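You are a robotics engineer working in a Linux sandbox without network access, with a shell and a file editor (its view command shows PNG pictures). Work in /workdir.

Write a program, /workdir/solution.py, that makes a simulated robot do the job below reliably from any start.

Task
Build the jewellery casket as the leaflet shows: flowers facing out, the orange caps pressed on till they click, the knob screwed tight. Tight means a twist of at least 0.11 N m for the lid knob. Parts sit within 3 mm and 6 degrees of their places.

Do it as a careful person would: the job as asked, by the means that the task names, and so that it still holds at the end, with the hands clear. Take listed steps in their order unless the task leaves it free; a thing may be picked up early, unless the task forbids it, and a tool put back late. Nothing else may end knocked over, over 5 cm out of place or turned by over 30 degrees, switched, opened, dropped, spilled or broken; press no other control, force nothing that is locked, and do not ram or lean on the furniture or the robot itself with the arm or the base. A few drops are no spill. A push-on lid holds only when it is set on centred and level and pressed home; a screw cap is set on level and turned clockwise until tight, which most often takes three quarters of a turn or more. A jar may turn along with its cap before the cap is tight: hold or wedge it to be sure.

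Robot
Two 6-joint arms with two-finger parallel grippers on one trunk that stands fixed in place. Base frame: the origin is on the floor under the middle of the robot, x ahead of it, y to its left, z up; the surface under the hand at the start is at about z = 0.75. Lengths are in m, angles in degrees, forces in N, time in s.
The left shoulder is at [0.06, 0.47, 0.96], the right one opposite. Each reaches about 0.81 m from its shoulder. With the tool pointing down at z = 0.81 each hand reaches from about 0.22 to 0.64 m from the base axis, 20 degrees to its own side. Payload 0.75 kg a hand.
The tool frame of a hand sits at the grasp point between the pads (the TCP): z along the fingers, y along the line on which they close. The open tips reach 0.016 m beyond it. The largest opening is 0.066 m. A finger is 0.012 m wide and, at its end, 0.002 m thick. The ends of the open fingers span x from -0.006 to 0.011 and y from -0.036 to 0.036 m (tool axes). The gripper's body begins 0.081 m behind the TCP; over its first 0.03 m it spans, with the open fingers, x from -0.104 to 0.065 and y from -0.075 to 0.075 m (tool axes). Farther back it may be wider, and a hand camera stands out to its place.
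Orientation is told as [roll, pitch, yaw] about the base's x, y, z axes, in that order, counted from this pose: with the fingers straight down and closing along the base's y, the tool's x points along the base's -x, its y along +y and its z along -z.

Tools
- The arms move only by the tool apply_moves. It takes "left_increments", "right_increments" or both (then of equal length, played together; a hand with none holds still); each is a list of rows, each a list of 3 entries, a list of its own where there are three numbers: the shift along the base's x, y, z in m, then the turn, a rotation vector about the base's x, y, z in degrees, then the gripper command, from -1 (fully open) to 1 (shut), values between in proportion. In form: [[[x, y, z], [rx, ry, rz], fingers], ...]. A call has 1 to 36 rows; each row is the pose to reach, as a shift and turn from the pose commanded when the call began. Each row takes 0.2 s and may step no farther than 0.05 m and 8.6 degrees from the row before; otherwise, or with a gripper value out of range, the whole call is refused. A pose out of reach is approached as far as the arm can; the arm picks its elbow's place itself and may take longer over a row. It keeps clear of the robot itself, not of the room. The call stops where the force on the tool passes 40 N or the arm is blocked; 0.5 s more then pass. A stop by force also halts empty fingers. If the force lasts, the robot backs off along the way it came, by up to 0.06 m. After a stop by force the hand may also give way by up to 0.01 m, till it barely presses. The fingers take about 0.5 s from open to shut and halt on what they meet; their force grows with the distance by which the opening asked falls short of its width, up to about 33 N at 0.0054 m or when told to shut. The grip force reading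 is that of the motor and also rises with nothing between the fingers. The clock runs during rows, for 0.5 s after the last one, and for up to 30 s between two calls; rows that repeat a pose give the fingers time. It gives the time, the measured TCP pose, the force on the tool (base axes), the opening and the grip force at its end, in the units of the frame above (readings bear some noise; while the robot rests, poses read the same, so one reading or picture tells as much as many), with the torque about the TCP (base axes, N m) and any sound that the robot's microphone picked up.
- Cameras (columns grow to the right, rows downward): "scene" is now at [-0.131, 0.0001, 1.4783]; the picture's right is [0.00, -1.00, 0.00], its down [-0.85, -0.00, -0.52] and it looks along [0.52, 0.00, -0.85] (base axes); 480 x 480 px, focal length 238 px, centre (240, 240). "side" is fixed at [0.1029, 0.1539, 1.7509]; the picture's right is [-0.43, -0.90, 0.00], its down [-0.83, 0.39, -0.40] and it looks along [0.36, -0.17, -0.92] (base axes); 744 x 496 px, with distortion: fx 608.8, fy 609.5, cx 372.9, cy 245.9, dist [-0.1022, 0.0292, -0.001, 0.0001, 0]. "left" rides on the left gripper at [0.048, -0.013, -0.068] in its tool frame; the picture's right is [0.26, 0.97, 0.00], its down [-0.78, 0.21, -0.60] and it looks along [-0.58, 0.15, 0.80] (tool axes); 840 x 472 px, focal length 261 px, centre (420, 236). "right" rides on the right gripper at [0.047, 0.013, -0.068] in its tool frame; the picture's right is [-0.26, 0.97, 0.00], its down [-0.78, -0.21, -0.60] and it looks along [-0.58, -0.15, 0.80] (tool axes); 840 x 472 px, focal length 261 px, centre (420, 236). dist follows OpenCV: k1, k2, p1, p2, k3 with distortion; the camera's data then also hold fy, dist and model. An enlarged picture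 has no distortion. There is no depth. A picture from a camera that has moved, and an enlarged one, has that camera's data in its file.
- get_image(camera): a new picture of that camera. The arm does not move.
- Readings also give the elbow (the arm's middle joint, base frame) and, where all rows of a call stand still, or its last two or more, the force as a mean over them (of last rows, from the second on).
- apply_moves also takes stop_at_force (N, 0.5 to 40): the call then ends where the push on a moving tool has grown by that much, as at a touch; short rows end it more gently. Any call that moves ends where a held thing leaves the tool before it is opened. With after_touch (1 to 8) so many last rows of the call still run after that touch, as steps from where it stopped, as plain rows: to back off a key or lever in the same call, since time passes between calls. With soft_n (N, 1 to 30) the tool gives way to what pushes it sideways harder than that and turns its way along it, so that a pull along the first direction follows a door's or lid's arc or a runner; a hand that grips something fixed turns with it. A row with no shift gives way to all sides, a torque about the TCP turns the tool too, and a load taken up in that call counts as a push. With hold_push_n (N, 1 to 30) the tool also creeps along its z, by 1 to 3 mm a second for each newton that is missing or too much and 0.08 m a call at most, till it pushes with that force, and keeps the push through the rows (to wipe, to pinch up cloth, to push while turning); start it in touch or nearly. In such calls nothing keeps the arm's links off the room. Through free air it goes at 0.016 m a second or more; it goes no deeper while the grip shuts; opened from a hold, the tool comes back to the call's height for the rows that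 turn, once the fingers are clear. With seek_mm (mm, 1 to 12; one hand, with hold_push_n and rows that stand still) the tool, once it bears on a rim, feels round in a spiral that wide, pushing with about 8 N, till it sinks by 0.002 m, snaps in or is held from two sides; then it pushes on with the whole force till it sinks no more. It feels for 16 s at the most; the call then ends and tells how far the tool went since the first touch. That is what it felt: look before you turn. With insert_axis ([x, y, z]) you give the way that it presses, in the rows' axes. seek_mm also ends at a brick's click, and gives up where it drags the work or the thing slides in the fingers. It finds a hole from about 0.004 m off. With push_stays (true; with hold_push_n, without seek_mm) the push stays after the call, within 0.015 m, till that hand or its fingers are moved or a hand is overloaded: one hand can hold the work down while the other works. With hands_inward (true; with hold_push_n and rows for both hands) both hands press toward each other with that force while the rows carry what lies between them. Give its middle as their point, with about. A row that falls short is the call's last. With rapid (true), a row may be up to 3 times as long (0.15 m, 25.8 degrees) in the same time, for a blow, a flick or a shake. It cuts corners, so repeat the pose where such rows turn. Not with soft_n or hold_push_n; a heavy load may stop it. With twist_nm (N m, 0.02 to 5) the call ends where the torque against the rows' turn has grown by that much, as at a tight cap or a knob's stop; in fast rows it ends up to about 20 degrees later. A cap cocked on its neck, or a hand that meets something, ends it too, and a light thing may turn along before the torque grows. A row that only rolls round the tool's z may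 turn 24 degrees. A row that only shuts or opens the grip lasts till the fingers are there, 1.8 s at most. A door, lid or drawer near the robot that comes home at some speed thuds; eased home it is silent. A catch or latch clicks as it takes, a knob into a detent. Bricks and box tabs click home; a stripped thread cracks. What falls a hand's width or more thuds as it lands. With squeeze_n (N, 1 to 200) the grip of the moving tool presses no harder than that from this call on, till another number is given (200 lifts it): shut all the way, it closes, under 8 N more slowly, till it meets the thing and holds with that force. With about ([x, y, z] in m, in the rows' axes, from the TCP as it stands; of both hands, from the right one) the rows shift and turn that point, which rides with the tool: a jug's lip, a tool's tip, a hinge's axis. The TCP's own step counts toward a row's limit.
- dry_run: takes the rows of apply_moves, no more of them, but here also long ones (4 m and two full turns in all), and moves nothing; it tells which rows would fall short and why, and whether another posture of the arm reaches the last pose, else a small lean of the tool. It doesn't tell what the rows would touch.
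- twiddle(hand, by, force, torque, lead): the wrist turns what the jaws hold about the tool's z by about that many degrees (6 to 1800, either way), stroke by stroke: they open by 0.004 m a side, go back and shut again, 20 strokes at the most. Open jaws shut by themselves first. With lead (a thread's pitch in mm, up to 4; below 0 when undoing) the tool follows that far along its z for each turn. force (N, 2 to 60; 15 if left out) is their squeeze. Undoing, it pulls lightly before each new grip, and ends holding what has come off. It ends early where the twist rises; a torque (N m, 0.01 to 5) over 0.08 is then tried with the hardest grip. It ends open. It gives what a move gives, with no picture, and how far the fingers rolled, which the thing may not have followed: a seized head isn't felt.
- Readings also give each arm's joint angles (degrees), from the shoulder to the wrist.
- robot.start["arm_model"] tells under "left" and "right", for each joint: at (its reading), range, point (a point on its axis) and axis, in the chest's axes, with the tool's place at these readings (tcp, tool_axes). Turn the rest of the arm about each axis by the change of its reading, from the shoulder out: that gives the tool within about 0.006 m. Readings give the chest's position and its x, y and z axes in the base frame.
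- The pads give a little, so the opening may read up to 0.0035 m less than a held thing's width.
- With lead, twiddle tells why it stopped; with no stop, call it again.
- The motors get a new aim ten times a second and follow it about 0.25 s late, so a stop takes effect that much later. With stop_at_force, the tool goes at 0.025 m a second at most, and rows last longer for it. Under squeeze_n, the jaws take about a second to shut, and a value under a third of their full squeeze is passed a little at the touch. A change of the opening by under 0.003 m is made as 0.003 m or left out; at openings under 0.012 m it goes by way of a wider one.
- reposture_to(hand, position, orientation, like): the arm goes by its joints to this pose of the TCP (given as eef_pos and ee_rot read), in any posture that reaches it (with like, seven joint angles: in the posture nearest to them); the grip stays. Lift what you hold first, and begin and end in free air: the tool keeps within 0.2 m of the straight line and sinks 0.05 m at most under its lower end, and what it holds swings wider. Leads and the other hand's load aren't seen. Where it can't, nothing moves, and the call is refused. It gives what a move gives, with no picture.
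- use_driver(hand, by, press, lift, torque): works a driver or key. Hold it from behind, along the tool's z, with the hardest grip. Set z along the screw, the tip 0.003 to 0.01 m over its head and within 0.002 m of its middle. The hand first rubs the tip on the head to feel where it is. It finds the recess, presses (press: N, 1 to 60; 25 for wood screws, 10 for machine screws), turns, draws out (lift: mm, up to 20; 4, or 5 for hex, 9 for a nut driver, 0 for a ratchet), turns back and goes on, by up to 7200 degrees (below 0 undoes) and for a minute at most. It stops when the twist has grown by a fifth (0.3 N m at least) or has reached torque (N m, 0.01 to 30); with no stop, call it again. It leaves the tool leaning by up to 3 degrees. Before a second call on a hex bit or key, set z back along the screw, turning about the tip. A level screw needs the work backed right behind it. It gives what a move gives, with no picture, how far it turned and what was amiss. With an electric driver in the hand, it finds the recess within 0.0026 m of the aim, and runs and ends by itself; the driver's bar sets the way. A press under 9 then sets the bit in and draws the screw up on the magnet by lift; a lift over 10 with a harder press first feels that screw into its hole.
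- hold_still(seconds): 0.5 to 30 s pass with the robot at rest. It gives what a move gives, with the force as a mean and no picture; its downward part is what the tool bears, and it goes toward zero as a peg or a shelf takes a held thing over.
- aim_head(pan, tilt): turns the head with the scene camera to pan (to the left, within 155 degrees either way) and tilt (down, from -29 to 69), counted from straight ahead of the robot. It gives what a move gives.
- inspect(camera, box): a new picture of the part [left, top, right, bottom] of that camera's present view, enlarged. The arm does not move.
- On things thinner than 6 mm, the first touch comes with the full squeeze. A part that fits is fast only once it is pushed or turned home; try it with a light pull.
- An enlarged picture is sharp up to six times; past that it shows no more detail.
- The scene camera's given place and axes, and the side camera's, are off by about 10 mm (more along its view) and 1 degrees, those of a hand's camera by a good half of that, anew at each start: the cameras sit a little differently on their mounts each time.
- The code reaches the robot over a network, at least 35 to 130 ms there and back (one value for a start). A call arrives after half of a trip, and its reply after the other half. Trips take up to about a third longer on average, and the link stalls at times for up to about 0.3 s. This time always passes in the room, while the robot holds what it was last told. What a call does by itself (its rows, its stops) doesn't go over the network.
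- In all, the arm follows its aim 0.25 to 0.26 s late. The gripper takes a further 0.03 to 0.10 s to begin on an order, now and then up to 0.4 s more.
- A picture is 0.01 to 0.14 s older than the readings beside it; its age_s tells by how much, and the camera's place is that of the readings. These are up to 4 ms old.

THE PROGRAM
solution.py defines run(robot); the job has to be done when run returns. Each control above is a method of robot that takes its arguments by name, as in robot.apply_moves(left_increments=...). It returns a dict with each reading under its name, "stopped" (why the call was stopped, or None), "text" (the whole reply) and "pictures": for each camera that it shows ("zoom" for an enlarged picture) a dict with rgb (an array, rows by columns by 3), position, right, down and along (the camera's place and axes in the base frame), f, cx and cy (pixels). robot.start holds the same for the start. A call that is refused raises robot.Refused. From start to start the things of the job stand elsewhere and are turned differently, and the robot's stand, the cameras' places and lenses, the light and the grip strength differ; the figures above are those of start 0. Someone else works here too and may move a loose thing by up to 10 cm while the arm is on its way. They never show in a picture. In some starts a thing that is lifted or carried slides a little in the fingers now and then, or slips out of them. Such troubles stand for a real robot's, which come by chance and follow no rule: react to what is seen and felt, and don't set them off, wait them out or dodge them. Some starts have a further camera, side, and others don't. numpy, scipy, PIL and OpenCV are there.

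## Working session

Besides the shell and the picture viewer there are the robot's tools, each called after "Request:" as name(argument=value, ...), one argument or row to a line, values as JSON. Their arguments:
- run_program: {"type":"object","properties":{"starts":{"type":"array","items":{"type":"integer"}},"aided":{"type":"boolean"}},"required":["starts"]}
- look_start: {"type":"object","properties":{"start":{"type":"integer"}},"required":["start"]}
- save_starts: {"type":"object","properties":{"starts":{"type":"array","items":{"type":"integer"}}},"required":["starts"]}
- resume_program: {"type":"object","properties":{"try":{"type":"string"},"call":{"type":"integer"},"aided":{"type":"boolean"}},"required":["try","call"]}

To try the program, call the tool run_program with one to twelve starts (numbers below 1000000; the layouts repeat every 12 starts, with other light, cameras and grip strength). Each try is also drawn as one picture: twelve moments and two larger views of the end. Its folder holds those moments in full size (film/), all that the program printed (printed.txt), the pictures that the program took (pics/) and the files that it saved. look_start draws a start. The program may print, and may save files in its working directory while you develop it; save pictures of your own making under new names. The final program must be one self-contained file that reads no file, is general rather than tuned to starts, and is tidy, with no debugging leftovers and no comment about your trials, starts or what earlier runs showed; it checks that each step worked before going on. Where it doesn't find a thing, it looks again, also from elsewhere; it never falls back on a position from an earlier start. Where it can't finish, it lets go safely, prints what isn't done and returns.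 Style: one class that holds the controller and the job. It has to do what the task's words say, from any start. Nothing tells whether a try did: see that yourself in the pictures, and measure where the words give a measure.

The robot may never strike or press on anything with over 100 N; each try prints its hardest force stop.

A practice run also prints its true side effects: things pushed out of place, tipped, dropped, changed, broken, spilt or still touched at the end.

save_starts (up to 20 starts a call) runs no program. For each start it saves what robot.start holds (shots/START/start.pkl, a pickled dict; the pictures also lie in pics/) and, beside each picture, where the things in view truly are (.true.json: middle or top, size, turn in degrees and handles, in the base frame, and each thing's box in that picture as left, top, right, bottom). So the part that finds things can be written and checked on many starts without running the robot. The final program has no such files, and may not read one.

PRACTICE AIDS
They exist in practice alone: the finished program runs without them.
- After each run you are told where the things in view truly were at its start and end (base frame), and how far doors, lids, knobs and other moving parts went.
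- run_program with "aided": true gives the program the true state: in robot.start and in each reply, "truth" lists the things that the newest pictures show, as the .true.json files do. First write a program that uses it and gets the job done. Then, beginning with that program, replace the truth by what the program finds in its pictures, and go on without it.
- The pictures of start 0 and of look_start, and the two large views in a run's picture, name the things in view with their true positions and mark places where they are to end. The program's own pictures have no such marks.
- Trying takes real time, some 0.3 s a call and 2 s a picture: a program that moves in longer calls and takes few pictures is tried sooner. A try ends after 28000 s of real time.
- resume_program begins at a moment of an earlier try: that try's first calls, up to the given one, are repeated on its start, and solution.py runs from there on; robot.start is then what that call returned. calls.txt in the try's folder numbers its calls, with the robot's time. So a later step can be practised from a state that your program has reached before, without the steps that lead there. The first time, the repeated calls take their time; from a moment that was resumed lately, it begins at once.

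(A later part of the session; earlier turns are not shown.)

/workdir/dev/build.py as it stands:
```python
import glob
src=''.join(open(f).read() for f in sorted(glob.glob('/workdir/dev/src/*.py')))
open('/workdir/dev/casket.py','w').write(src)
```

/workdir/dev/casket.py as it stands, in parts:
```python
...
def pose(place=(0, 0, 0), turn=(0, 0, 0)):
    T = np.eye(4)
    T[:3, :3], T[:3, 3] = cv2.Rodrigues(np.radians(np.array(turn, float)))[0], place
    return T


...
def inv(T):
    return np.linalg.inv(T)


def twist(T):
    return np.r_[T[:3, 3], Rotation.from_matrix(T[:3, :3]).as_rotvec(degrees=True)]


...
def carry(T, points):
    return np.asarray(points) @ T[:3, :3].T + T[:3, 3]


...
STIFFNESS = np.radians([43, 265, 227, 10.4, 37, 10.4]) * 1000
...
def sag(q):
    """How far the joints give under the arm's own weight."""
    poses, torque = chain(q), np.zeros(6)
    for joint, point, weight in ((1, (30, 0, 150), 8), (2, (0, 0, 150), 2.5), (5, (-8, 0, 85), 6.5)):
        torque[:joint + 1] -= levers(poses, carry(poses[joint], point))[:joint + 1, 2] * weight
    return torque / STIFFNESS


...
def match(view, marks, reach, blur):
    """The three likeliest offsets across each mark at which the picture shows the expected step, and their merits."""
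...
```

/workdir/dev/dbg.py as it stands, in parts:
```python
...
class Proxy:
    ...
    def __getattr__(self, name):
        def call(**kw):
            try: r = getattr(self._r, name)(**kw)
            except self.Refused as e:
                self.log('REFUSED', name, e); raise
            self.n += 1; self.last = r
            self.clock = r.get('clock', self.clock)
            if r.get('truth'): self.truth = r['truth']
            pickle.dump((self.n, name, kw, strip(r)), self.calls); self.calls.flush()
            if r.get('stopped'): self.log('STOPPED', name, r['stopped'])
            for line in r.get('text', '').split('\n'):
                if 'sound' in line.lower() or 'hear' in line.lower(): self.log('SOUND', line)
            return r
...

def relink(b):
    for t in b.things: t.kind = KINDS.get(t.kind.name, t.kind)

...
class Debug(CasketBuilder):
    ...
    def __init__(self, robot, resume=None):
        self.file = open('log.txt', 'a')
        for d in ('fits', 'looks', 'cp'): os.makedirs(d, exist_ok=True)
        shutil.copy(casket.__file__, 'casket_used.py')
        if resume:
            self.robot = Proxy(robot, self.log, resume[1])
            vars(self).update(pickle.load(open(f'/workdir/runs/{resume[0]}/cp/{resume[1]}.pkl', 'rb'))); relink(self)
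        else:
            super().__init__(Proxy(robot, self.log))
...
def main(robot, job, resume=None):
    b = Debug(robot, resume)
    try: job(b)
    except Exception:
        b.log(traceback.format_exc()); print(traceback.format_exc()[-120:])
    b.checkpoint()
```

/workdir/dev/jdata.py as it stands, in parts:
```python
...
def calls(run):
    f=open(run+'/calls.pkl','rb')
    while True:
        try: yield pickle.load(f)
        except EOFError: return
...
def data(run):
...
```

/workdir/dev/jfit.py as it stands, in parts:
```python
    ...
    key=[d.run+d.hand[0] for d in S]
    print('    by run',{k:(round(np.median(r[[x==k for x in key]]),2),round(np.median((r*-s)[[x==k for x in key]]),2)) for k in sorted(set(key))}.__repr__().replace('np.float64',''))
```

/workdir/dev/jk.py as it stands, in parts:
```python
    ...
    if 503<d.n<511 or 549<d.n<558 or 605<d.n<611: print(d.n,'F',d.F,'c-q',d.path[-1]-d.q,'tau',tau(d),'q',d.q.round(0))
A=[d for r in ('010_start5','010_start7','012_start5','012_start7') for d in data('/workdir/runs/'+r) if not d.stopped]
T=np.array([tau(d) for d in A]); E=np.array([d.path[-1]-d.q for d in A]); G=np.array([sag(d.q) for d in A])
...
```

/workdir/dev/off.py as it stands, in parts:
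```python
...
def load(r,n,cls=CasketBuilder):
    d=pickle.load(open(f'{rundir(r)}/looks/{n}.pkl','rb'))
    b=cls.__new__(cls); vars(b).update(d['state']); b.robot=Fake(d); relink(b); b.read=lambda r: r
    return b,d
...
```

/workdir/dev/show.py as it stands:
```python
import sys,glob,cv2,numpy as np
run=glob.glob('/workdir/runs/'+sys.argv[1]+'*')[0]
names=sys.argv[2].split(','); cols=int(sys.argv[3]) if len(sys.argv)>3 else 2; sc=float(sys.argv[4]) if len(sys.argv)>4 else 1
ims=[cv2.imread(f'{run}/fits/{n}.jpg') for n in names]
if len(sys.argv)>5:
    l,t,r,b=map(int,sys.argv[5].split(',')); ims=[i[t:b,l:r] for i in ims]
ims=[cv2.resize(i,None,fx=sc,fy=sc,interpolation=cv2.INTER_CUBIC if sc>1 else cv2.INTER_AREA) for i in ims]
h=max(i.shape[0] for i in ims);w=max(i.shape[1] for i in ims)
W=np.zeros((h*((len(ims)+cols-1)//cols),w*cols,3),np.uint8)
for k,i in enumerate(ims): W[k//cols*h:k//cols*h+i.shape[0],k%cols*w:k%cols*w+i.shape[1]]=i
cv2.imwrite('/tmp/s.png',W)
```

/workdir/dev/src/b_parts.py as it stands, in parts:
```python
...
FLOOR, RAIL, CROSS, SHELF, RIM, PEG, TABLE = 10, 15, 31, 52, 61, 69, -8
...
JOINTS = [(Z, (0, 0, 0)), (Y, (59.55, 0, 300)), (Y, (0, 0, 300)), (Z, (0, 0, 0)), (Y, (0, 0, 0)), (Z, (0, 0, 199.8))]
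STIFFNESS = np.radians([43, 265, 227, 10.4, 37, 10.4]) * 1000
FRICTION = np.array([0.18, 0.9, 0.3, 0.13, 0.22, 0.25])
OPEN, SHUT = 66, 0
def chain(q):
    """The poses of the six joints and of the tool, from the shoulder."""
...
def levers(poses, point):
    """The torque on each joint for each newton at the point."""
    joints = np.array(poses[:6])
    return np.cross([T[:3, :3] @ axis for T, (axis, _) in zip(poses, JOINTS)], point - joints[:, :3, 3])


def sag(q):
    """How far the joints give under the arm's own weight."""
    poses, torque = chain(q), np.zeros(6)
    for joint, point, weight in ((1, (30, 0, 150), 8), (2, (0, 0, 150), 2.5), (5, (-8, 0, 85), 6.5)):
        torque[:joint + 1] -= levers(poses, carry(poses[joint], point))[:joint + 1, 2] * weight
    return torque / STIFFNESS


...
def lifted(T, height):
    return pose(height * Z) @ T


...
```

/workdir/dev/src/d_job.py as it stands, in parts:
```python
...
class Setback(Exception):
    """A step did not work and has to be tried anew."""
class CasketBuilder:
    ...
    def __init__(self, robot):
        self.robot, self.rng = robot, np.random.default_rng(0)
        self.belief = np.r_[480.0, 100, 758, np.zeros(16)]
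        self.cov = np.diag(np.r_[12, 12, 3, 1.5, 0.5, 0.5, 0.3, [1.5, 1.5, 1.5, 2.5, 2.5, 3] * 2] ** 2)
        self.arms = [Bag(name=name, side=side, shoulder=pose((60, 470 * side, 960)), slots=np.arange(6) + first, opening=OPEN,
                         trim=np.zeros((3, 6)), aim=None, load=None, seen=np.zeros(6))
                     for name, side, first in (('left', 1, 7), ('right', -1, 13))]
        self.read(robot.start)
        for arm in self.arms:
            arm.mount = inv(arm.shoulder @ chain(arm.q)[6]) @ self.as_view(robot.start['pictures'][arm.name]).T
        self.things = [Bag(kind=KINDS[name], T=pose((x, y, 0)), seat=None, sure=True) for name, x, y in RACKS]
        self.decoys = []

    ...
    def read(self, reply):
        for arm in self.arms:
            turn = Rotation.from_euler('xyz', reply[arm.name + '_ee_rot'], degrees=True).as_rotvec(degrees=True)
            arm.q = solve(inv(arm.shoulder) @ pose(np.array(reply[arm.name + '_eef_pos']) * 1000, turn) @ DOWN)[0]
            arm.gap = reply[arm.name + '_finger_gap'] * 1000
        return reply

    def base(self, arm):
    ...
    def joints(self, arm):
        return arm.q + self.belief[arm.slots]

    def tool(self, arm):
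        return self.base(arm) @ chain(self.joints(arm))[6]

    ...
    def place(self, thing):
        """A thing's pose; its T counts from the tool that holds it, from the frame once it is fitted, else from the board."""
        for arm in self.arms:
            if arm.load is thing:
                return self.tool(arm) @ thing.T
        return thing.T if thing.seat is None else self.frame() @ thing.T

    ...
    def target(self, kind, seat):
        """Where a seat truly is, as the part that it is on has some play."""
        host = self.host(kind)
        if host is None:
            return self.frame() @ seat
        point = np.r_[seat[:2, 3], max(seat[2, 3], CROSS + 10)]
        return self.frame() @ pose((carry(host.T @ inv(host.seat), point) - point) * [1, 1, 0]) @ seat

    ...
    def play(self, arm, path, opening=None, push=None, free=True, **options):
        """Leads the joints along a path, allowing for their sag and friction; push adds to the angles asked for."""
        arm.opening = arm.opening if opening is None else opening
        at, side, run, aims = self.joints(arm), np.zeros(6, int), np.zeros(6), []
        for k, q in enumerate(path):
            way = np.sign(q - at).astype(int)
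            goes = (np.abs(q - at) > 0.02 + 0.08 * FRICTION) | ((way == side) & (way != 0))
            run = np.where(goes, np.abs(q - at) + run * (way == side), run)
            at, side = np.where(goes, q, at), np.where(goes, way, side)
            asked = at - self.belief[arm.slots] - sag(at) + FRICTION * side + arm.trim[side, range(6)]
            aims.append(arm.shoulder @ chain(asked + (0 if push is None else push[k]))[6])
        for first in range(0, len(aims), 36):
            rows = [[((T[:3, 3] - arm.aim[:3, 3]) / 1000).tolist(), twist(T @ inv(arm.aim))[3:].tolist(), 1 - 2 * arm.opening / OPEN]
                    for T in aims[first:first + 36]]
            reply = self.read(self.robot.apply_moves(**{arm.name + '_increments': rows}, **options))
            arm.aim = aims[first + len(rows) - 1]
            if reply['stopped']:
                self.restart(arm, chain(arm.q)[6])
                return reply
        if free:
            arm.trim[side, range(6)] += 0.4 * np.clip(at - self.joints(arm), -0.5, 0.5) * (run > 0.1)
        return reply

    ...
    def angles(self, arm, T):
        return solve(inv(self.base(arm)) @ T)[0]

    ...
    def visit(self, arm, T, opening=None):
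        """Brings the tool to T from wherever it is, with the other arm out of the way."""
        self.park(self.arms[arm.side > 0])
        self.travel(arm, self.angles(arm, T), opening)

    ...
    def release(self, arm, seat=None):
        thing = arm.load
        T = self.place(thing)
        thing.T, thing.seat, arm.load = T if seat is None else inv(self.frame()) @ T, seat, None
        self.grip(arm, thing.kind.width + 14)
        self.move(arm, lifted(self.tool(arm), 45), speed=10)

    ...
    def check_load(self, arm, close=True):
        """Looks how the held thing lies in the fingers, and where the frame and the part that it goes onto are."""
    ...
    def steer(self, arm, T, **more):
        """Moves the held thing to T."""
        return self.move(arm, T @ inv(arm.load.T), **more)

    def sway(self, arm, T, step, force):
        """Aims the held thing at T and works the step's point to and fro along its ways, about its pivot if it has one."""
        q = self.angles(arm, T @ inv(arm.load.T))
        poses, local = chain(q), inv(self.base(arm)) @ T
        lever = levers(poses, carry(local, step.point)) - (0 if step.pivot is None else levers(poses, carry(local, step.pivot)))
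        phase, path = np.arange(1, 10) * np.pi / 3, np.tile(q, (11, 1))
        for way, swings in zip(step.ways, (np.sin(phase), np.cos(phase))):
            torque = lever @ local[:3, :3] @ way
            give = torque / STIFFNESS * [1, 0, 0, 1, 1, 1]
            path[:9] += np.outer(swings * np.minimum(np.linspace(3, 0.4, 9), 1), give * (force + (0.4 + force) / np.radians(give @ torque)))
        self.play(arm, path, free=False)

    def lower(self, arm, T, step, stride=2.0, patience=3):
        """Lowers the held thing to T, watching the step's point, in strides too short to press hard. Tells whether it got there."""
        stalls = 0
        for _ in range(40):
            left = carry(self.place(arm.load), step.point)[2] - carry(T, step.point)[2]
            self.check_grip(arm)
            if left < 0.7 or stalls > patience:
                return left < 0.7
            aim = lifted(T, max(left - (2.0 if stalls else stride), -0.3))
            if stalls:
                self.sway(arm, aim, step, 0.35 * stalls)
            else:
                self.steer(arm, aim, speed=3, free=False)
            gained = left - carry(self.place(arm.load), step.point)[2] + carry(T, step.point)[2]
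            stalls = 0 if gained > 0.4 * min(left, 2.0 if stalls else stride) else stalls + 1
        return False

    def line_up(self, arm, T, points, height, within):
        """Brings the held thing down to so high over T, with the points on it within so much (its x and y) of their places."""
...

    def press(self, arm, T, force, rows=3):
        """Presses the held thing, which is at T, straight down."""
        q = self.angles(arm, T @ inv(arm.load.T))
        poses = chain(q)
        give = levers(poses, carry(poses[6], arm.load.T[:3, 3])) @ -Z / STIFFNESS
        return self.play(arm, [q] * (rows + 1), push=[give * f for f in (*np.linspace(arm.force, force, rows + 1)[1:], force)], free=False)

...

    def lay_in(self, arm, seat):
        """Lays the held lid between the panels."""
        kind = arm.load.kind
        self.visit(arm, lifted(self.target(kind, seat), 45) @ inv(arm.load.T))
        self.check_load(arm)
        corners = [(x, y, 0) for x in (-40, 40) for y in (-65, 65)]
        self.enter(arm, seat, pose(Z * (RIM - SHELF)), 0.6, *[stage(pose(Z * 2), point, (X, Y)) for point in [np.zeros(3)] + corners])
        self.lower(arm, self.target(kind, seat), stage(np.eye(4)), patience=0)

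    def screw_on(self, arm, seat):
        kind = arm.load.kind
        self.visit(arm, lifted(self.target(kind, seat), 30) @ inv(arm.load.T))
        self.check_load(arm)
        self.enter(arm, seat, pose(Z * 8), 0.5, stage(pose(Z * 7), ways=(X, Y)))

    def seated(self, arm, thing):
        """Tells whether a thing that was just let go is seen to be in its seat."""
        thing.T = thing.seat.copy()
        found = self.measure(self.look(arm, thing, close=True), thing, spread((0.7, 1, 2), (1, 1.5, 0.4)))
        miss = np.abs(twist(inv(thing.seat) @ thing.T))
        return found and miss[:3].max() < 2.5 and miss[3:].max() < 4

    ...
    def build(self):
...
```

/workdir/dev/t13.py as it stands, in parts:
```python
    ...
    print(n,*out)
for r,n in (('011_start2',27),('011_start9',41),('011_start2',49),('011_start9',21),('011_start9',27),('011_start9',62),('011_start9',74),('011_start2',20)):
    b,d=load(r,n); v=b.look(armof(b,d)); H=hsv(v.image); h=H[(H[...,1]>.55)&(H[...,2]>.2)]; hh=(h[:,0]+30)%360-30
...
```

```bash
cd /workdir/runs/012_start7; awk '$1>=317 && $1<=374' log.txt | sed 's/dq \[[^]]*\]//; s/  */ /g; s/ways=.*//; s/ sd .*//' | cut -c1-150 | grep -v "< \|> sway\|> check_load\|look left"; cd /workdir/dev; python3 show.py 012_start7 374_2,374_3,168_1,175_1 2 1
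```

```text
 317 463.5 play 5 at [-166.74 -200.36 21.91] miss [-1.5 2.14 -5.63] [ 0.76 0.39 -0.23] F [-0. -0. -3.] gap 3.7
 317 463.5 CHECKPOINT 317
 317 463.5 > slide_in left T[ 0. -25. 10. 0. 0. 90.] 0
 318 469.1 play 24 at [ 5.99 -22.33 84.57] miss [ 3.76 3.57 -0.93] [ 0.18 -0.46 -0.26] F [-2. 3. 0.] gap 3.7
 320 470.2 fit1 share 0.81 n 1089 d [-0.15 0.12 0.39 0.21 0.02 -0.03]
 320 470.2 fit2 share 0.68 n 264 d [-0. -0.1 0.04 0. 0.04 -0.19]
 320 470.2 fit3 share 0.92 n 168 d [ 0.28 -0.23 0.01 -0.07 0.32 0.13]
 320 470.2 fit4 share 0.66 n 67 d [-0.15 0.25 -0.06 0.08 0.19 -0.34]
 320 470.2 > enter left T[ 0. -25. 10. 0. 0. 90.] T[ 0. -1.48 52.5 -1.85 0. 0. ] [0.80,0.80] {T=T[ 0. -1.48 50.5 -1.85 0. 0. ] point=[ 0. 46.4 0. ] 
 321 472.2 play 4 at [ 3.52 -25.53 69.59] miss [0.48 0.64 0.09] [ 0.26 0.04 -0.35] F [-6. 6. -0.] gap 3.7
 323 473.3 fit1 share 0.85 n 1097 d [ 0.06 -0.24 0.05 -0.02 -0.02 0.11]
 323 473.3 fit2 share 0.68 n 246 d [-0.04 -0.06 0.02 0.01 0.01 -0.04]
 323 473.3 fit3 share 0.93 n 172 d [-0.02 -0.07 -0.02 -0.09 -0.03 -0.03]
 323 473.3 fit4 share 0.83 n 96 d [ 0.07 -0.08 -0.04 -0.38 -0.09 0.03]
 323 473.3 > line_up left T[ 2.94 -26.25 62.5 -1.44 -1.47 91.19] [[ 0. 46.4 0. ],[ -0. -46.4 -0. ]] 2 [0.80,0.80]
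 324 474.8 play 2 at [ 3.76 -24.68 67.12] miss [0.82 1.57 0.27] [ 0.36 0.07 -0.17] F [-4. 4. -0.] gap 3.7
 325 475.9 play 2 at [ 3.43 -26.2 66.26] miss [0.49 0.05 0.49] [-0.02 0.06 -0.02] F [ 2. -2. 1.] gap 3.7
 326 476.9 play 2 at [ 3.6 -25.15 64.96] miss [ 0.66 1.1 -0.38] [ 0.09 -0.04 0.12] F [ 2. -1. 1.] gap 3.7
 327 477.9 play 2 at [ 4.88 -26.68 66.83] miss [ 1.94 -0.43 2.22] [-0.11 -0.25 -0.22] F [-1. 2. 0.] gap 3.7
 328 478.9 play 2 at [ 2.08 -24.33 64.31] miss [-0.86 1.91 -1.22] [0.3 0.08 0.35] F [ 1. -0. 1.] gap 3.7
 329 480.0 play 2 at [ 3.66 -25.86 65.87] miss [0.72 0.39 1.37] [ 0.19 -0.14 -0.18] F [-4. 3. 0.] gap 3.7
 330 481.0 play 2 at [ 3.03 -27.47 65.69] miss [ 0.09 -1.22 0.57] [-0.11 -0.05 -0.12] F [ 1. -1. 1.] gap 3.7
 330 481.0 > lower left T[ 2.94 -26.25 60.5 -1.44 -1.47 91.19] {T=T[ 0. -1.48 50.5 -1.85 0. 0. ] point=[ 0. 46.4 0. ] 
 331 482.0 play 2 at [ 3.89 -27.01 65.9 ] miss [ 0.95 -0.76 2.24] [-0.01 -0.15 -0.2 ] F [-0. -1. 2.] gap 3.7
 332 484.8 play 11 at [ 1.76 -24.38 62.61] miss [-1.18 1.87 -1.18] [ 0.29 0.16 -0.04] F [ 0. -0. -0.] gap 3.7
 333 485.8 play 2 at [ 4.25 -27.1 62.81] miss [ 1.31 -0.86 2.08] [-0.47 -0.48 -0.02] F [ 0. -0. 2.] gap 3.7
 334 488.6 play 11 at [ 2.78 -24.95 60.03] miss [-0.16 1.29 -0.4 ] [ 0.29 0.05 -0.12] F [-4. 4. 1.] gap 3.7
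 334 488.6 > lower left T[ 0.94 -26.29 56.5 -1.44 -1.47 91.19] {T=T[ 0. 0.52 46.5 -1.85 0. 0. ] point=[ -0. -46.4 -0. ] 
 335 489.9 play 3 at [ 2.5 -27.6 59.03] miss [ 1.56 -1.31 1.04] [-0.17 -0.27 -0.06] F [0. 0. 1.] gap 3.7
 336 492.7 play 11 at [ 0.72 -26.67 57.76] miss [-0.22 -0.38 0.52] [ 0.12 -0.06 -0.22] F [-1. 1. 0.] gap 3.7
 337 493.7 play 2 at [ 0.83 -26.43 55.21] miss [-0.11 -0.14 -0.99] [-0.05 -0.27 0.1 ] F [ 1. -1. 2.] gap 3.7
 339 494.8 fit1 share 0.87 n 1081 d [-0.03 0.12 0.09 0.04 0.02 -0.02]
 339 494.8 fit2 share 0.66 n 237 d [-0.04 -0.01 0.03 0.01 0.02 -0.02]
 339 494.8 fit3 share 0.90 n 154 d [ 0.02 -0.08 0.01 -0.03 -0.06 -0.01]
 339 494.8 fit4 share 0.84 n 97 d [ 0.08 0.35 -0.34 0.48 -0.01 0.16]
 339 494.8 > line_up left T[ 1.42 -26.35 52. 0. 0. 91.18] [[0. 0. 0.]] 2 0.40
 340 496.3 play 2 at [ -0.62 -24.81 53.58] miss [-2.04 1.55 -0.58] [ 0.32 -0.07 -0.15] F [-5. 6. -1.] gap 3.7
 341 497.3 play 2 at [ 0.01 -25.19 54.28] miss [-1.41 1.17 0.28] [ 0.21 0.03 -0.07] F [-6. 6. 1.] gap 3.7
 342 498.3 play 2 at [ 2.09 -28.1 54.67] miss [ 0.67 -1.75 0.67] [-0.39 -0.09 -0.05] F [-2. 2. 1.] gap 3.7
 343 499.3 play 2 at [ 1.32 -25.24 54.16] miss [-0.1 1.11 -0.18] [ 0.29 0.13 -0.08] F [ 2. -1. -1.] gap 3.7
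 344 500.4 play 2 at [ 2.2 -26.46 54.24] miss [ 0.78 -0.11 0.24] [ 0.02 -0.18 0. ] F [ 2. -2. 2.] gap 3.7
 345 501.4 play 2 at [ -0.49 -25.9 53.52] miss [-1.9 0.46 -0.48] [ 0.27 0.42 -0.39] F [-1. 0. 1.] gap 3.7
 346 502.4 play 2 at [ 1.63 -25.97 53.89] miss [ 0.21 0.38 -0.11] [-0.11 0.21 -0.12] F [ 1. -1. 1.] gap 3.7
 346 502.4 > lower left T[ 1.42 -26.35 48. 0. 0. 91.18] {T=T[0. 0. 0. 0. 0. 0.] point=[0. 0. 0.] 
 347 503.4 play 2 at [ 2.41 -26.55 51.28] miss [ 0.99 -0.2 -0.62] [-0.06 -0.39 0.03] F [-0. 2. 3.] gap 3.7
 348 504.4 play 2 at [ 1.83 -26.28 48.71] miss [ 0.42 0.08 -0.57] [ 0.02 0. -0.06] F [-6. 6. 0.] gap 3.7
 349 505.4 play 2 at [ 2.41 -26.39 48.93] miss [ 1. -0.03 1.23] [ 0.02 -0.1 -0.16] F [-1. 0. 2.] gap 3.7
 350 508.2 play 11 at [ 0.95 -25.64 47.38] miss [-0.47 0.71 -0.32] [0.13 0.11 0.16] F [ 2. -2. -1.] gap 3.7
 350 508.2 > lower left T[ 1.42 -26.35 41. 0. 0. 91.18] {T=T[0. 0. 0. 0. 0. 0.] point=[0. 0. 0.] 
 351 509.5 play 3 at [ 1.73 -25.8 40.96] miss [ 0.31 0.55 -1.42] [ 0.33 0.1 -0.08] F [-2. 2. 3.] gap 3.7
 351 509.5 > enter left T[ 0. -25. 10. 0. 0. 90.] T[ 0. 0. 21. 0. 0. 0.] [0.35,0.35] {T=T[ 0. 0. 16. 0. 0. 0.] point=[0. 0. 0.] 
 352 510.5 play 2 at [ 1.07 -26.75 37.34] miss [-0.35 -0.4 -0.66] [-0.24 -0.04 0. ] F [ 3. -2. 1.] gap 3.7
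 354 511.6 fit1 share 0.86 n 1084 d [ 0.53 -0.09 0.09 -0.04 -0.05 0.03]
 354 511.6 fit2 share 0.63 n 242 d [-0.01 0.02 0.04 0.01 0.02 0.01]
 354 511.6 fit3 share 0.89 n 124 d [-0.4 -0.18 -0.05 -0.12 -0.15 0.18]
 354 511.6 fit4 share 0.93 n 100 d [ 0.08 0.07 -0.17 0.17 -0.01 0.09]
 354 511.6 > line_up left T[ 1.01 -26.46 31. 0. 0. 91.18] [[0. 0. 0.]] 2 [0.35,0.35]
 355 513.1 play 2 at [ 1.45 -26.23 34.67] miss [ 0.45 0.23 -0.15] [-0.07 -0.13 0.1 ] F [-5. 5. 2.] gap 3.7
 356 514.2 play 2 at [ 1.57 -26.26 34.17] miss [0.56 0.2 0.34] [-0.07 -0.14 0.01] F [-1. 2. 2.] gap 3.7
 357 515.2 play 2 at [ 0.45 -26.28 32.72] miss [-0.55 0.18 -0.86] [-0.08 0.16 0.1 ] F [-6. 5. 1.] gap 3.7
 358 516.2 play 2 at [ 1.6 -25.74 33.35] miss [0.59 0.72 0.35] [ 0.32 -0.23 -0.34] F [-2. 2. -0.] gap 3.7
 359 517.2 play 2 at [ 1.43 -26.38 33.25] miss [0.42 0.08 0.2 ] [-0.17 0.06 0.29] F [-1. 0. 1.] gap 3.7
 359 517.2 > lower left T[ 1.01 -26.46 26. 0. 0. 91.18] {T=T[ 0. 0. 16. 0. 0. 0.] point=[0. 0. 0.] 
 360 518.2 play 2 at [ 1.43 -25.18 28.8 ] miss [ 0.42 1.28 -2.45] [ 0.41 0.06 -0.32] F [-4. 3. 1.] gap 3.7
 361 519.2 play 2 at [ 1.87 -27.06 28.35] miss [ 0.86 -0.6 1.56] [ 0.03 -0.05 -0.05] F [ 1. -2. 4.] gap 3.7
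 362 522.0 play 11 at [ 0.67 -25.45 26.81] miss [-0.34 1. 0.46] [0.15 0.06 0.37] F [ 3. -1. 0.] gap 3.7
 363 523.0 play 2 at [ 1.53 -26.94 26.87] miss [ 0.52 -0.49 1.17] [-0.08 -0.07 -0.44] F [-1. 2. 2.] gap 3.7
 364 525.8 play 11 at [ -0.16 -25.27 23.37] miss [-1.17 1.19 -2.33] [0.34 0.26 0.21] F [ 2. -2. 1.] gap 3.7
 366 527.0 fit1 share 0.82 n 1056 d [-0. -0.18 -0. -0. 0. 0.07]
 366 527.0 fit2 share 0.58 n 237 d [-0.01 -0.08 0.03 0.01 0.01 0.01]
 366 527.0 fit3 share 0.89 n 107 d [ 0.01 1.64 -0.1 0.04 -1.76 -0.25]
 366 527.0 fit4 share 0.95 n 91 d [-0.02 -0.21 -0.03 -0.23 0.08 0.03]
 366 527.0 > lower left T[ -0.07 -24.93 17. 0. 0. 91.19] {T=T[0. 0. 0. 0. 0. 0.] point=[0. 0. 0.] 
 367 528.9 play 4 at [ -0.44 -24.71 17.83] miss [-0.37 0.22 0.82] [ 0.18 -0.02 -0.1 ] F [ 1. -1. 3.] gap 3.7
 368 530.1 play 2 at [ -0.72 -23.84 16.7 ] miss [-0.64 1.08 0. ] [ 0.28 0.08 -0.08] F [ 0. -1. 2.] gap 3.7
 368 530.1 > lower left T[ -0.07 -24.93 10. 0. 0. 91.19] {T=T[0. 0. 0. 0. 0. 0.] point=[0. 0. 0.] 
 369 531.3 play 3 at [ -0.41 -24.59 12.3 ] miss [-0.33 0.34 -1.4 ] [ 0.18 0.17 -0.07] F [-2. 4. 2.] gap 3.7
 370 532.4 play 2 at [ 0.61 -24.68 9.65] miss [ 0.68 0.25 -0.05] [ 0.1 -0.05 -0.05] F [1. 0. 3.] gap 3.7
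 370 532.4 > release left T[ 0. -25. 10. 0. 0. 90.]
 372 535.4 play 6 at [-17.09 -25.86 92.64] miss [-0.18 -0.6 -2.61] [ 0.06 0.12 -0.5 ] F [ 1. -2. -6.] gap 18.7
 372 535.4 > seated left short divider
 374 536.5 fit1 share 0.87 n 1086 d [-0.3 0.21 -0.33 0.09 0.01 -0.04]
 374 536.5 fit2 share 0.65 n 229 d [-0.11 -0.04 -0. 0.01 0.02 -0.02]
 374 536.5 fit3 share 0.98 n 110 d [ 0.42 0.77 -2.56 0.21 0.16 -0.03]
 374 536.5 Traceback (most recent call last):
 374 536.5 CHECKPOINT 374
```

View /tmp/s.png

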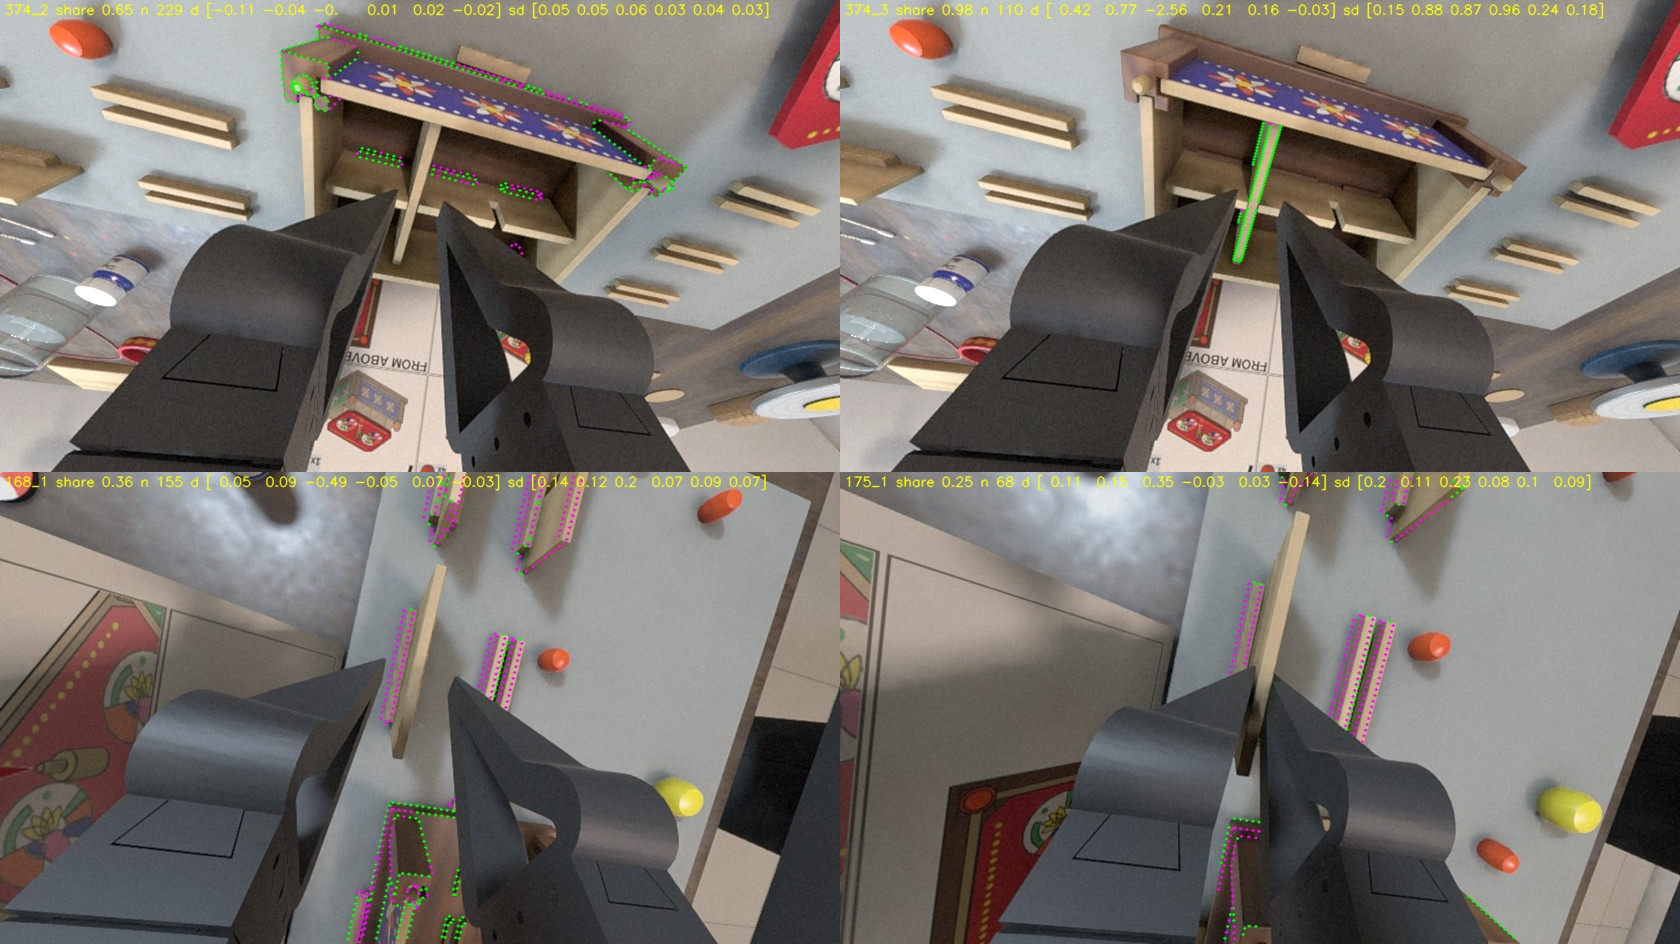

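```bash
cd /workdir/runs/012_start5; ls -l --time-style=full-iso cp/0.pkl cp/612.pkl film.png | cut -c30-; cd /workdir/dev; cat > jfit2.py <<'E'
import casket
from jdata import *
casket.STIFFNESS[:]=np.radians([100,265,400,65,180,60])*1000
np.set_printoptions(precision=3,suppress=True,linewidth=200)
runs=[r for k in sys.argv[1].split(',') for r in sorted(glob.glob(f'/workdir/runs/{k}*'))]
A=[d for r in runs for d in data(r) if d.q0 is not None and not d.stopped and abs(d.F[2])<8]
for j in range(6):
    # calls in which the joint truly moved, in the way of the last commanded step
    S=[]
    for d in A:
        st=np.diff(d.path[:,j]); k=np.flatnonzero(abs(st)>1e-3)
        if not len(k): continue
        s=np.sign(st[k[-1]]); mv=(d.q[j]-d.q0[j])*s
        if mv>0.25 and (st*s>-0.02).all(): S.append((d,s,mv))
    for name,lo,hi in (('small',.25,1.2),('mid',1.2,6),('big',6,999)):
        B=[x for x in S if lo<x[2]<hi]
        y=np.array([d.q[j]-d.path[-1][j] for d,s,m in B]); s=np.array([x[1] for x in B]); g=np.array([sag(x[0].q)[j] for x in B])
        M=np.c_[np.ones(len(y)),-s,g,-s*abs(g)] if j in(1,2) else np.c_[-s,g]
        w=np.ones(len(y))
        for _ in range(8):
            c=np.linalg.lstsq(M*w[:,None],y*w,rcond=1e-6)[0]; r=y-M@c; w=1/np.sqrt(1+(r/(2*1.48*np.median(abs(r))))**2)
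        print(j,name,len(B),c,'mad %.2f'%(1.48*np.median(abs(r))),'g %.2f+-%.2f'%(g.mean(),g.std()),'y+ %.2f y- %.2f'%(np.median(y[s>0]),np.median(y[s<0])))
E
python3 jfit2.py 010,011,012
```

```text
104 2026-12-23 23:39:18.340648180 +0000 cp/0.pkl
246 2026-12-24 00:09:03.529259754 +0000 cp/612.pkl
527 1970-01-01 00:00:00.000000000 +0000 film.png
0 small 42 [0.147 0.   ] mad 0.07 g 0.00+-0.00 y+ -0.15 y- 0.12
0 mid 7 [0.12 0.  ] mad 0.01 g 0.00+-0.00 y+ -0.12 y- 0.12
0 big 91 [0.139 0.   ] mad 0.09 g 0.00+-0.00 y+ -0.14 y- 0.13
1 small 158 [ 0.863  1.486  0.556 -0.316] mad 0.13 g 1.11+-0.09 y+ 0.35 y- 2.64
1 mid 146 [0.25  0.512 1.111 0.646] mad 0.17 g 1.07+-0.16 y+ 0.23 y- 2.63
1 big 67 [-0.138  0.741  1.533  0.471] mad 0.15 g 0.74+-0.43 y+ 0.29 y- 1.00
2 small 230 [ 0.118  0.541  0.772 -1.133] mad 0.26 g 0.30+-0.03 y+ 0.17 y- 0.57
2 mid 90 [-0.575  0.444  3.046 -0.321] mad 0.24 g 0.31+-0.02 y+ 0.02 y- 0.70
2 big 68 [ 0.05  -0.575  1.099  3.014] mad 0.23 g 0.32+-0.03 y+ -0.06 y- 0.76
3 small 165 [0.077 1.079] mad 0.20 g -0.02+-0.08 y+ 0.01 y- 0.09
3 mid 45 [0.09  0.862] mad 0.13 g -0.01+-0.08 y+ -0.11 y- 0.12
3 big 34 [0.111 1.158] mad 0.18 g -0.00+-0.10 y+ -0.21 y- 0.19
4 small 227 [0.105 2.226] mad 0.23 g 0.01+-0.02 y+ 0.03 y- 0.15
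4 mid 153 [0.214 0.51 ] mad 0.27 g 0.01+-0.03 y+ -0.31 y- 0.17
4 big 78 [0.222 1.051] mad 0.21 g 0.01+-0.03 y+ -0.21 y- 0.25
5 small 164 [0.023 1.86 ] mad 0.21 g 0.00+-0.00 y+ -0.03 y- 0.02
5 mid 56 [0.129 7.324] mad 0.18 g 0.00+-0.00 y+ -0.18 y- 0.14
5 big 73 [  0.173 -24.403] mad 0.23 g 0.00+-0.00 y+ -0.16 y- 0.25
```

```bash
cd /workdir/dev; python3 - <<'E'
s=open('src/b_parts.py').read()
s=s.replace("np.radians([43, 265, 227, 10.4, 37, 10.4]) * 1000","np.radians([100, 265, 400, 65, 180, 60]) * 1000")
s=s.replace("FRICTION = np.array([0.18, 0.9, 0.3, 0.13, 0.22, 0.25])","FRICTION = np.array([0.14, 0.53, 0.13, 0.08, 0.17, 0.12])")
s=s.replace("((1, (30, 0, 150), 8), (2, (0, 0, 150), 2.5), (5, (-8, 0, 85), 6.5))","((1, (30, 0, 150), 11.5), (2, (0, 0, 150), 3.3), (5, (-8, 0, 85), 8))")
open('src/b_parts.py','w').write(s)
s=open('src/d_job.py').read()
s=s.replace("""            goes = (np.abs(q - at) > 0.02 + 0.08 * FRICTION) | ((way == side) & (way != 0))
""","""            goes = (np.abs(q - at) > 0.03 + 0.15 * FRICTION) | ((way == side) & (way != 0))
""")
s=s.replace("""            asked = at - self.belief[arm.slots] - sag(at) + FRICTION * side + arm.trim[side, range(6)]
""","""            bent = sag(at)
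            asked = at - self.belief[arm.slots] - bent + (FRICTION + 0.47 * np.abs(bent)) * side + arm.trim[side, range(6)]
""")
s=s.replace("+= 0.4 * np.clip(at - self.joints(arm), -0.5, 0.5) * (run > 0.1)","+= 0.15 * np.clip(at - self.joints(arm), -0.5, 0.5) * (run > 0.1)")
s=s.replace("""            arm.gap = reply[arm.name + '_finger_gap'] * 1000
""","""            arm.gap = reply[arm.name + '_finger_gap'] * 1000
        self.heard += str(reply.get('heard', ''))
""")
s=s.replace("self.robot, self.rng = robot, np.random.default_rng(0)","self.robot, self.rng, self.heard = robot, np.random.default_rng(0), ''")
s=s.replace("""            path[:9] += np.outer(swings * np.minimum(np.linspace(3, 0.4, 9), 1), give * (force + (0.4 + force) / np.radians(give @ torque)))
""","""            stroke = 0.4 + force * (0.3 + np.radians(torque / STIFFNESS @ torque))
            path[:9] += np.outer(swings * np.minimum(np.linspace(3, 0.4, 9), 1), give * stroke / np.radians(give @ torque))
""")
s=s.replace("self.sway(arm, aim, step, 0.35 * stalls)","self.sway(arm, aim, step, 1.1 * stalls)")
a=s.index("    def press(self"); b=s.index("    def lay_in(")
s=s[:a]+'''    def press(self, arm, point, forces):
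        """Presses the point of the tool straight down with one force after the other until a snap is heard, and eases off."""
        start, last = self.tool(arm), 0
        for force in (*forces, -4):
            if force > 0 and 'snap' in self.heard:
                continue
            q = self.angles(arm, lifted(start, min(carry(self.tool(arm), point)[2] - carry(start, point)[2], 0)))
            give = levers(chain(q), carry(chain(q)[6], point)) @ -Z / STIFFNESS
            stopped = self.play(arm, [q] * 4, push=np.outer(np.interp(range(4), (-1, 2), (last, force)), give), free=False)['stopped']
            last = force
            if stopped:
                break

    def set_on(self, arm, seat, mouth, depth):
        """Sets the held cap or knob on its pin, which it meets so high over the seat, and lets it down by depth."""
        kind = arm.load.kind
        self.visit(arm, lifted(self.target(kind, seat), mouth + 20) @ inv(arm.load.T))
        self.check_load(arm)
        for _ in range(4):
            self.steer(arm, lifted(self.target(kind, seat), mouth + 6), speed=5)
            self.check_load(arm)
            T = self.target(kind, seat)
            self.line_up(arm, lifted(T, mouth), [np.zeros(3)], 1.5, 0.7)
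            for _ in range(3):
                self.steer(arm, lifted(T, mouth - depth - 1), speed=2.5, free=False)
                miss = self.place(arm.load)[:3, 3] - T[:3, 3]
                if np.hypot(*miss[:2]) < 2 and miss[2] < mouth - depth + 1:
                    return
        raise Setback(f'the {kind.name} does not go on')

    def press_on(self, arm, seat):
        """Sets the held cap on its peg and presses until it clicks."""
        self.heard = ''
        self.set_on(arm, seat, PEG - RIM, 4)
        self.press(arm, arm.load.T[:3, 3], range(8, 35, 4))

'''+s[b:]
a=s.index("    def screw_on(self"); b=s.index("    def seated(")
s=s[:a]+'''    def screw_on(self, arm, seat):
        self.set_on(arm, seat, 8, 2)

'''+s[b:]
s=s.replace("""        miss = np.abs(twist(inv(thing.seat) @ thing.T))
        return found and miss[:3].max() < 2.5 and miss[3:].max() < 4""","""        miss = twist(inv(thing.seat) @ thing.T)
        thing.T = lifted(thing.T, max(-miss[2], 0))
        return found and np.abs(miss[:2]).max() < 2.5 and miss[2] < 3 and np.abs(miss[3:]).max() < 4.5""")
open('src/d_job.py','w').write(s)
s=open('dbg.py').read()
s=s.replace("""            try: r = getattr(self._r, name)(**kw)
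""","""            t0 = time.time()
            try: r = getattr(self._r, name)(**kw)
""").replace("""            self.n += 1; self.last = r
""","""            self.n += 1; self.last = r; r['wall'] = (t0, time.time(), time.process_time())
""").replace("'rb'))); relink(self)","'rb'))); relink(self); patch(self)").replace("def relink(b):","""def patch(b):
    if not hasattr(b, 'heard'):
        b.heard = ''
        for a in b.arms: a.trim[:] = 0

def relink(b):""")
open('dbg.py','w').write(s)
E
python3 build.py; python3 - <<'E'
import sys; sys.path.insert(0,'/workdir/dev')
from jdata import *
np.set_printoptions(precision=2,suppress=True)
A=[d for r in ('010_start5','011_start9','012_start5','012_start7') for d in data('/workdir/runs/'+r) if not d.stopped and d.q0 is not None and abs(d.F[2])<8]
for j in range(6):
    R={1:[],-1:[]}
    for d in A:
        st=np.diff(d.path[:,j]); k=np.flatnonzero(abs(st)>1e-3)
        if not len(k): continue
        s=np.sign(st[k[-1]]); mv=(d.q[j]-d.q0[j])*s
        if mv>0.25 and (st*s>-0.02).all():
            b=sag(d.q)[j]; R[s].append(d.q[j]-d.path[-1][j]-b+s*(FRICTION[j]+.47*abs(b)))
    print(j,[(round(np.median(v),2),round(np.std(v),2)) for v in R.values()].__repr__().replace('np.float64',''))
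E
cat > /workdir/solution.py <<'E'
import sys
sys.path.insert(0,'/workdir/dev')
from dbg import *
def job(b):
    arm=b.arms[0]; thing=arm.load; seat=pose((50,75,RIM),-75*Z)
    b.press_on(arm,seat); b.release(arm,seat); b.seated(arm,thing)
    b.build()
def run(robot): main(robot, job, ('012_start5',577))
E
grep -n "577\|576\|578" /workdir/runs/012_start5/calls.txt | head -5; ls /workdir/runs/012_start5
```

```text
0 [((-0.0), (0.16)), ((-0.01), (0.13))]
1 [((0.11), (0.17)), ((0.1), (0.16))]
2 [((0.02), (0.29)), ((-0.03), (0.32))]
3 [((0.06), (0.18)), ((-0.01), (0.18))]
4 [((-0.01), (0.29)), ((-0.04), (0.26))]
5 [((0.05), (0.22)), ((-0.08), (0.24))]
404:404 576.2 s apply_moves
576:576 793.1 s get_image
577:577 794.9 s apply_moves
578:578 802.8 s apply_moves
calls.pkl
calls.txt
casket_used.py
cp
film
film.png
fits
log.txt
looks
pics
printed.txt
solution.py
```

```bash
cd /workdir/dev; sed -i 's/(30, 0, 150), 11.5)/(30, 0, 150), 14)/' src/b_parts.py; python3 build.py
```

```text
(no output)
```

Request:
resume_program(
  try="012_start5",
  call=577,
  aided=true,
)

```text
start 5: the program ran to its end; ended at 991 s after 148 calls; force stops 1, the hardest at 40 N; side effects: none; picture: runs/013_start5/film.png
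truly, at the start (base frame, m): long painted panel middle [0.506, 0.325, 0.783], turned -90.0 degrees; long painted panel middle [0.451, 0.325, 0.783], turned -90.0 degrees; short painted panel middle [0.506, -0.075, 0.783], turned -90.0 degrees; short painted panel middle [0.446, -0.075, 0.783], turned -90.0 degrees; long divider middle [0.396, 0.325, 0.779], turned -90.0 degrees; short divider middle [0.506, -0.2, 0.779], turned -90.0 degrees; short divider middle [0.446, -0.2, 0.779], turned -90.0 degrees; painted lid middle [0.308, 0.304, 0.78], turned -105.0 degrees; corner cap middle [0.301, -0.224, 0.767], turned 123.0 degrees; corner cap middle [0.398, -0.124, 0.767], turned 71.0 degrees; corner cap middle [0.334, 0.013, 0.767], turned -95.0 degrees; corner cap middle [0.357, -0.025, 0.767], turned 34.0 degrees; lid knob middle [0.348, -0.088, 0.769], turned -174.0 degrees; grey project board middle [0.391, 0.1, 0.759], turned -90.0 degrees; casket frame middle [0.436, 0.1, 0.792], turned -90.0 degrees; casket leaflet middle [0.64, 0.13, 0.874], turned -90.0 degrees
truly, at the end (base frame, m): long painted panel middle [0.486, 0.101, 0.793], turned 90.0 degrees; long painted panel middle [0.385, 0.101, 0.793], turned -90.0 degrees; short painted panel middle [0.436, 0.026, 0.793], turned 0.0 degrees; short painted panel middle [0.436, 0.176, 0.793], turned -180.0 degrees; long divider middle [0.436, 0.102, 0.789], turned 90.0 degrees; short divider middle [0.436, 0.127, 0.789], turned 0.0 degrees; short divider middle [0.436, 0.077, 0.789], turned 0.0 degrees; painted lid middle [0.436, 0.102, 0.822], turned -90.0 degrees; corner cap middle [0.385, 0.176, 0.829], turned -33.0 degrees; corner cap middle [0.485, 0.176, 0.829], turned 2.0 degrees; corner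 cap middle [0.486, 0.026, 0.829], turned 82.0 degrees; corner cap middle [0.386, 0.026, 0.829], turned 38.0 degrees; lid knob middle [0.436, 0.102, 0.843], turned -168.0 degrees; casket frame middle [0.435, 0.101, 0.792], turned -90.0 degrees; grey project board middle [0.391, 0.1, 0.759], turned -90.0 degrees; casket leaflet middle [0.64, 0.13, 0.874], turned -90.0 degrees
y", line 1285, in fit_part
    raise Unfinished(f'a {kind.name} is not fitted')
casket.Unfinished: a knob is not fitted
```

```bash
cd /workdir/dev; cat > ll.py <<'E'
import sys,glob,re
run=glob.glob(f'/workdir/runs/{sys.argv[1]}*')[0]; a,b=int(sys.argv[2]),int(sys.argv[3]); o=sys.argv[4] if len(sys.argv)>4 else ''
for l in open(run+'/log.txt'):
    m=re.match(r'\s*(\d+)\s+[\d.]+\s+(.*)',l)
    if not m or not a<=int(m.group(1))<=b: continue
    x=m.group(2)
    if re.match(r'> (sway|check_load|enlarge|best_leg)|< (enlarge|lower True|best_leg|pick True)|CHECK',x): continue
    if x.startswith('look') and 'l' not in o: continue
    if x.startswith('fit') and 'f' not in o: continue
    if x.startswith('play') and 'P' in o: continue
    if 'q' not in o: x=re.sub(r'dq \[[^]]*\]','',x)
    if 's' not in o: x=re.sub(r' sd .*','',x)
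    x=re.sub(r'\{T=.*','',x); x=re.sub(r'(\.\d)\d',r'\1',x) if not x.startswith('fit') else x; x=re.sub(r'\s+',' ',x).replace('[ ','[').replace(' ]',']').replace('. ',' ').replace('.]',']')
    print(m.group(1),x[:150])
E
python3 sl.py 013 0.45; python3 - <<'E'
import sys; sys.path.insert(0,'/workdir/dev')
from jdata import *
import collections
W=collections.defaultdict(lambda:[0,0,0]); last=None; ck=None
for n,name,kw,r in calls('/workdir/runs/013_start5'):
    t0,t1,cpu=r['wall']; W[name][0]+=1; W[name][1]+=t1-t0
    if name=='apply_moves': W[name][2]+=len(list(kw.values())[0])*.2+.5
    if last: W['between'][1]+=t0-last[0]; W['between'][2]+=cpu-last[1]
    last=t1,cpu
print({k:np.round(v,1).tolist() for k,v in W.items()})
E
ls -l --time-style=full-iso /workdir/runs/013_start5/cp | cut -c30- | head -3
```

```text
== 013_start5
press_on@577 <595 SOUND heard: snap> seated True@600 survey@600 
[604 835s] cap: pick@604r (fit 611_1 0.00) (fit 616_1 0.00) press_on@617 <644 SOUND heard: snap> seated True@649 survey@649 
[654 900s] lid: pick@654l lay_in@666 enter@669 seated True@687 survey@687 
[691 947s] knob: pick@691l (fit 695_3 0.41) (fit 695_4 0.44) (fit 695_5 0.41) (fit 695_8 0.43) (fit 695_9 0.43) (fit 695_10 0.35) (fit 695_11 0.29) (fit 695_12 0.44) (fit 695_15 0.44) (fit 695_16 0.41) (fit 695_17 0.29) (fit 695_18 0.34) (fit 695_19 0.44) (fit 695_20 0.41) (fit 695_21 0.36) (fit 695_22 0.37) (fit 695_23 0.25) (fit 695_24 0.32) (fit 695_26 0.35) (fit 695_27 0.24) (fit 695_28 0.25) (fit 695_29 0.35) (fit 695_30 0.30) screw_on@706 seated False@725 
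!! raise Unfinished(f'a {kind.name} is not fitted') 
!! casket.Unfinished: a knob is not fitted
{'apply_moves': [84.0, 365.8, 144.4], 'between': [0.0, 13.1, 14.4], 'hold_still': [23.0, 48.8, 0.0], 'get_image': [26.0, 38.3, 0.0], 'inspect': [12.0, 21.4, 0.0], 'aim_head': [3.0, 4.6, 0.0]}

94 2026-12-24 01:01:05.752386662 +0000 577.pkl
01 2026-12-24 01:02:41.196896146 +0000 600.pkl
```

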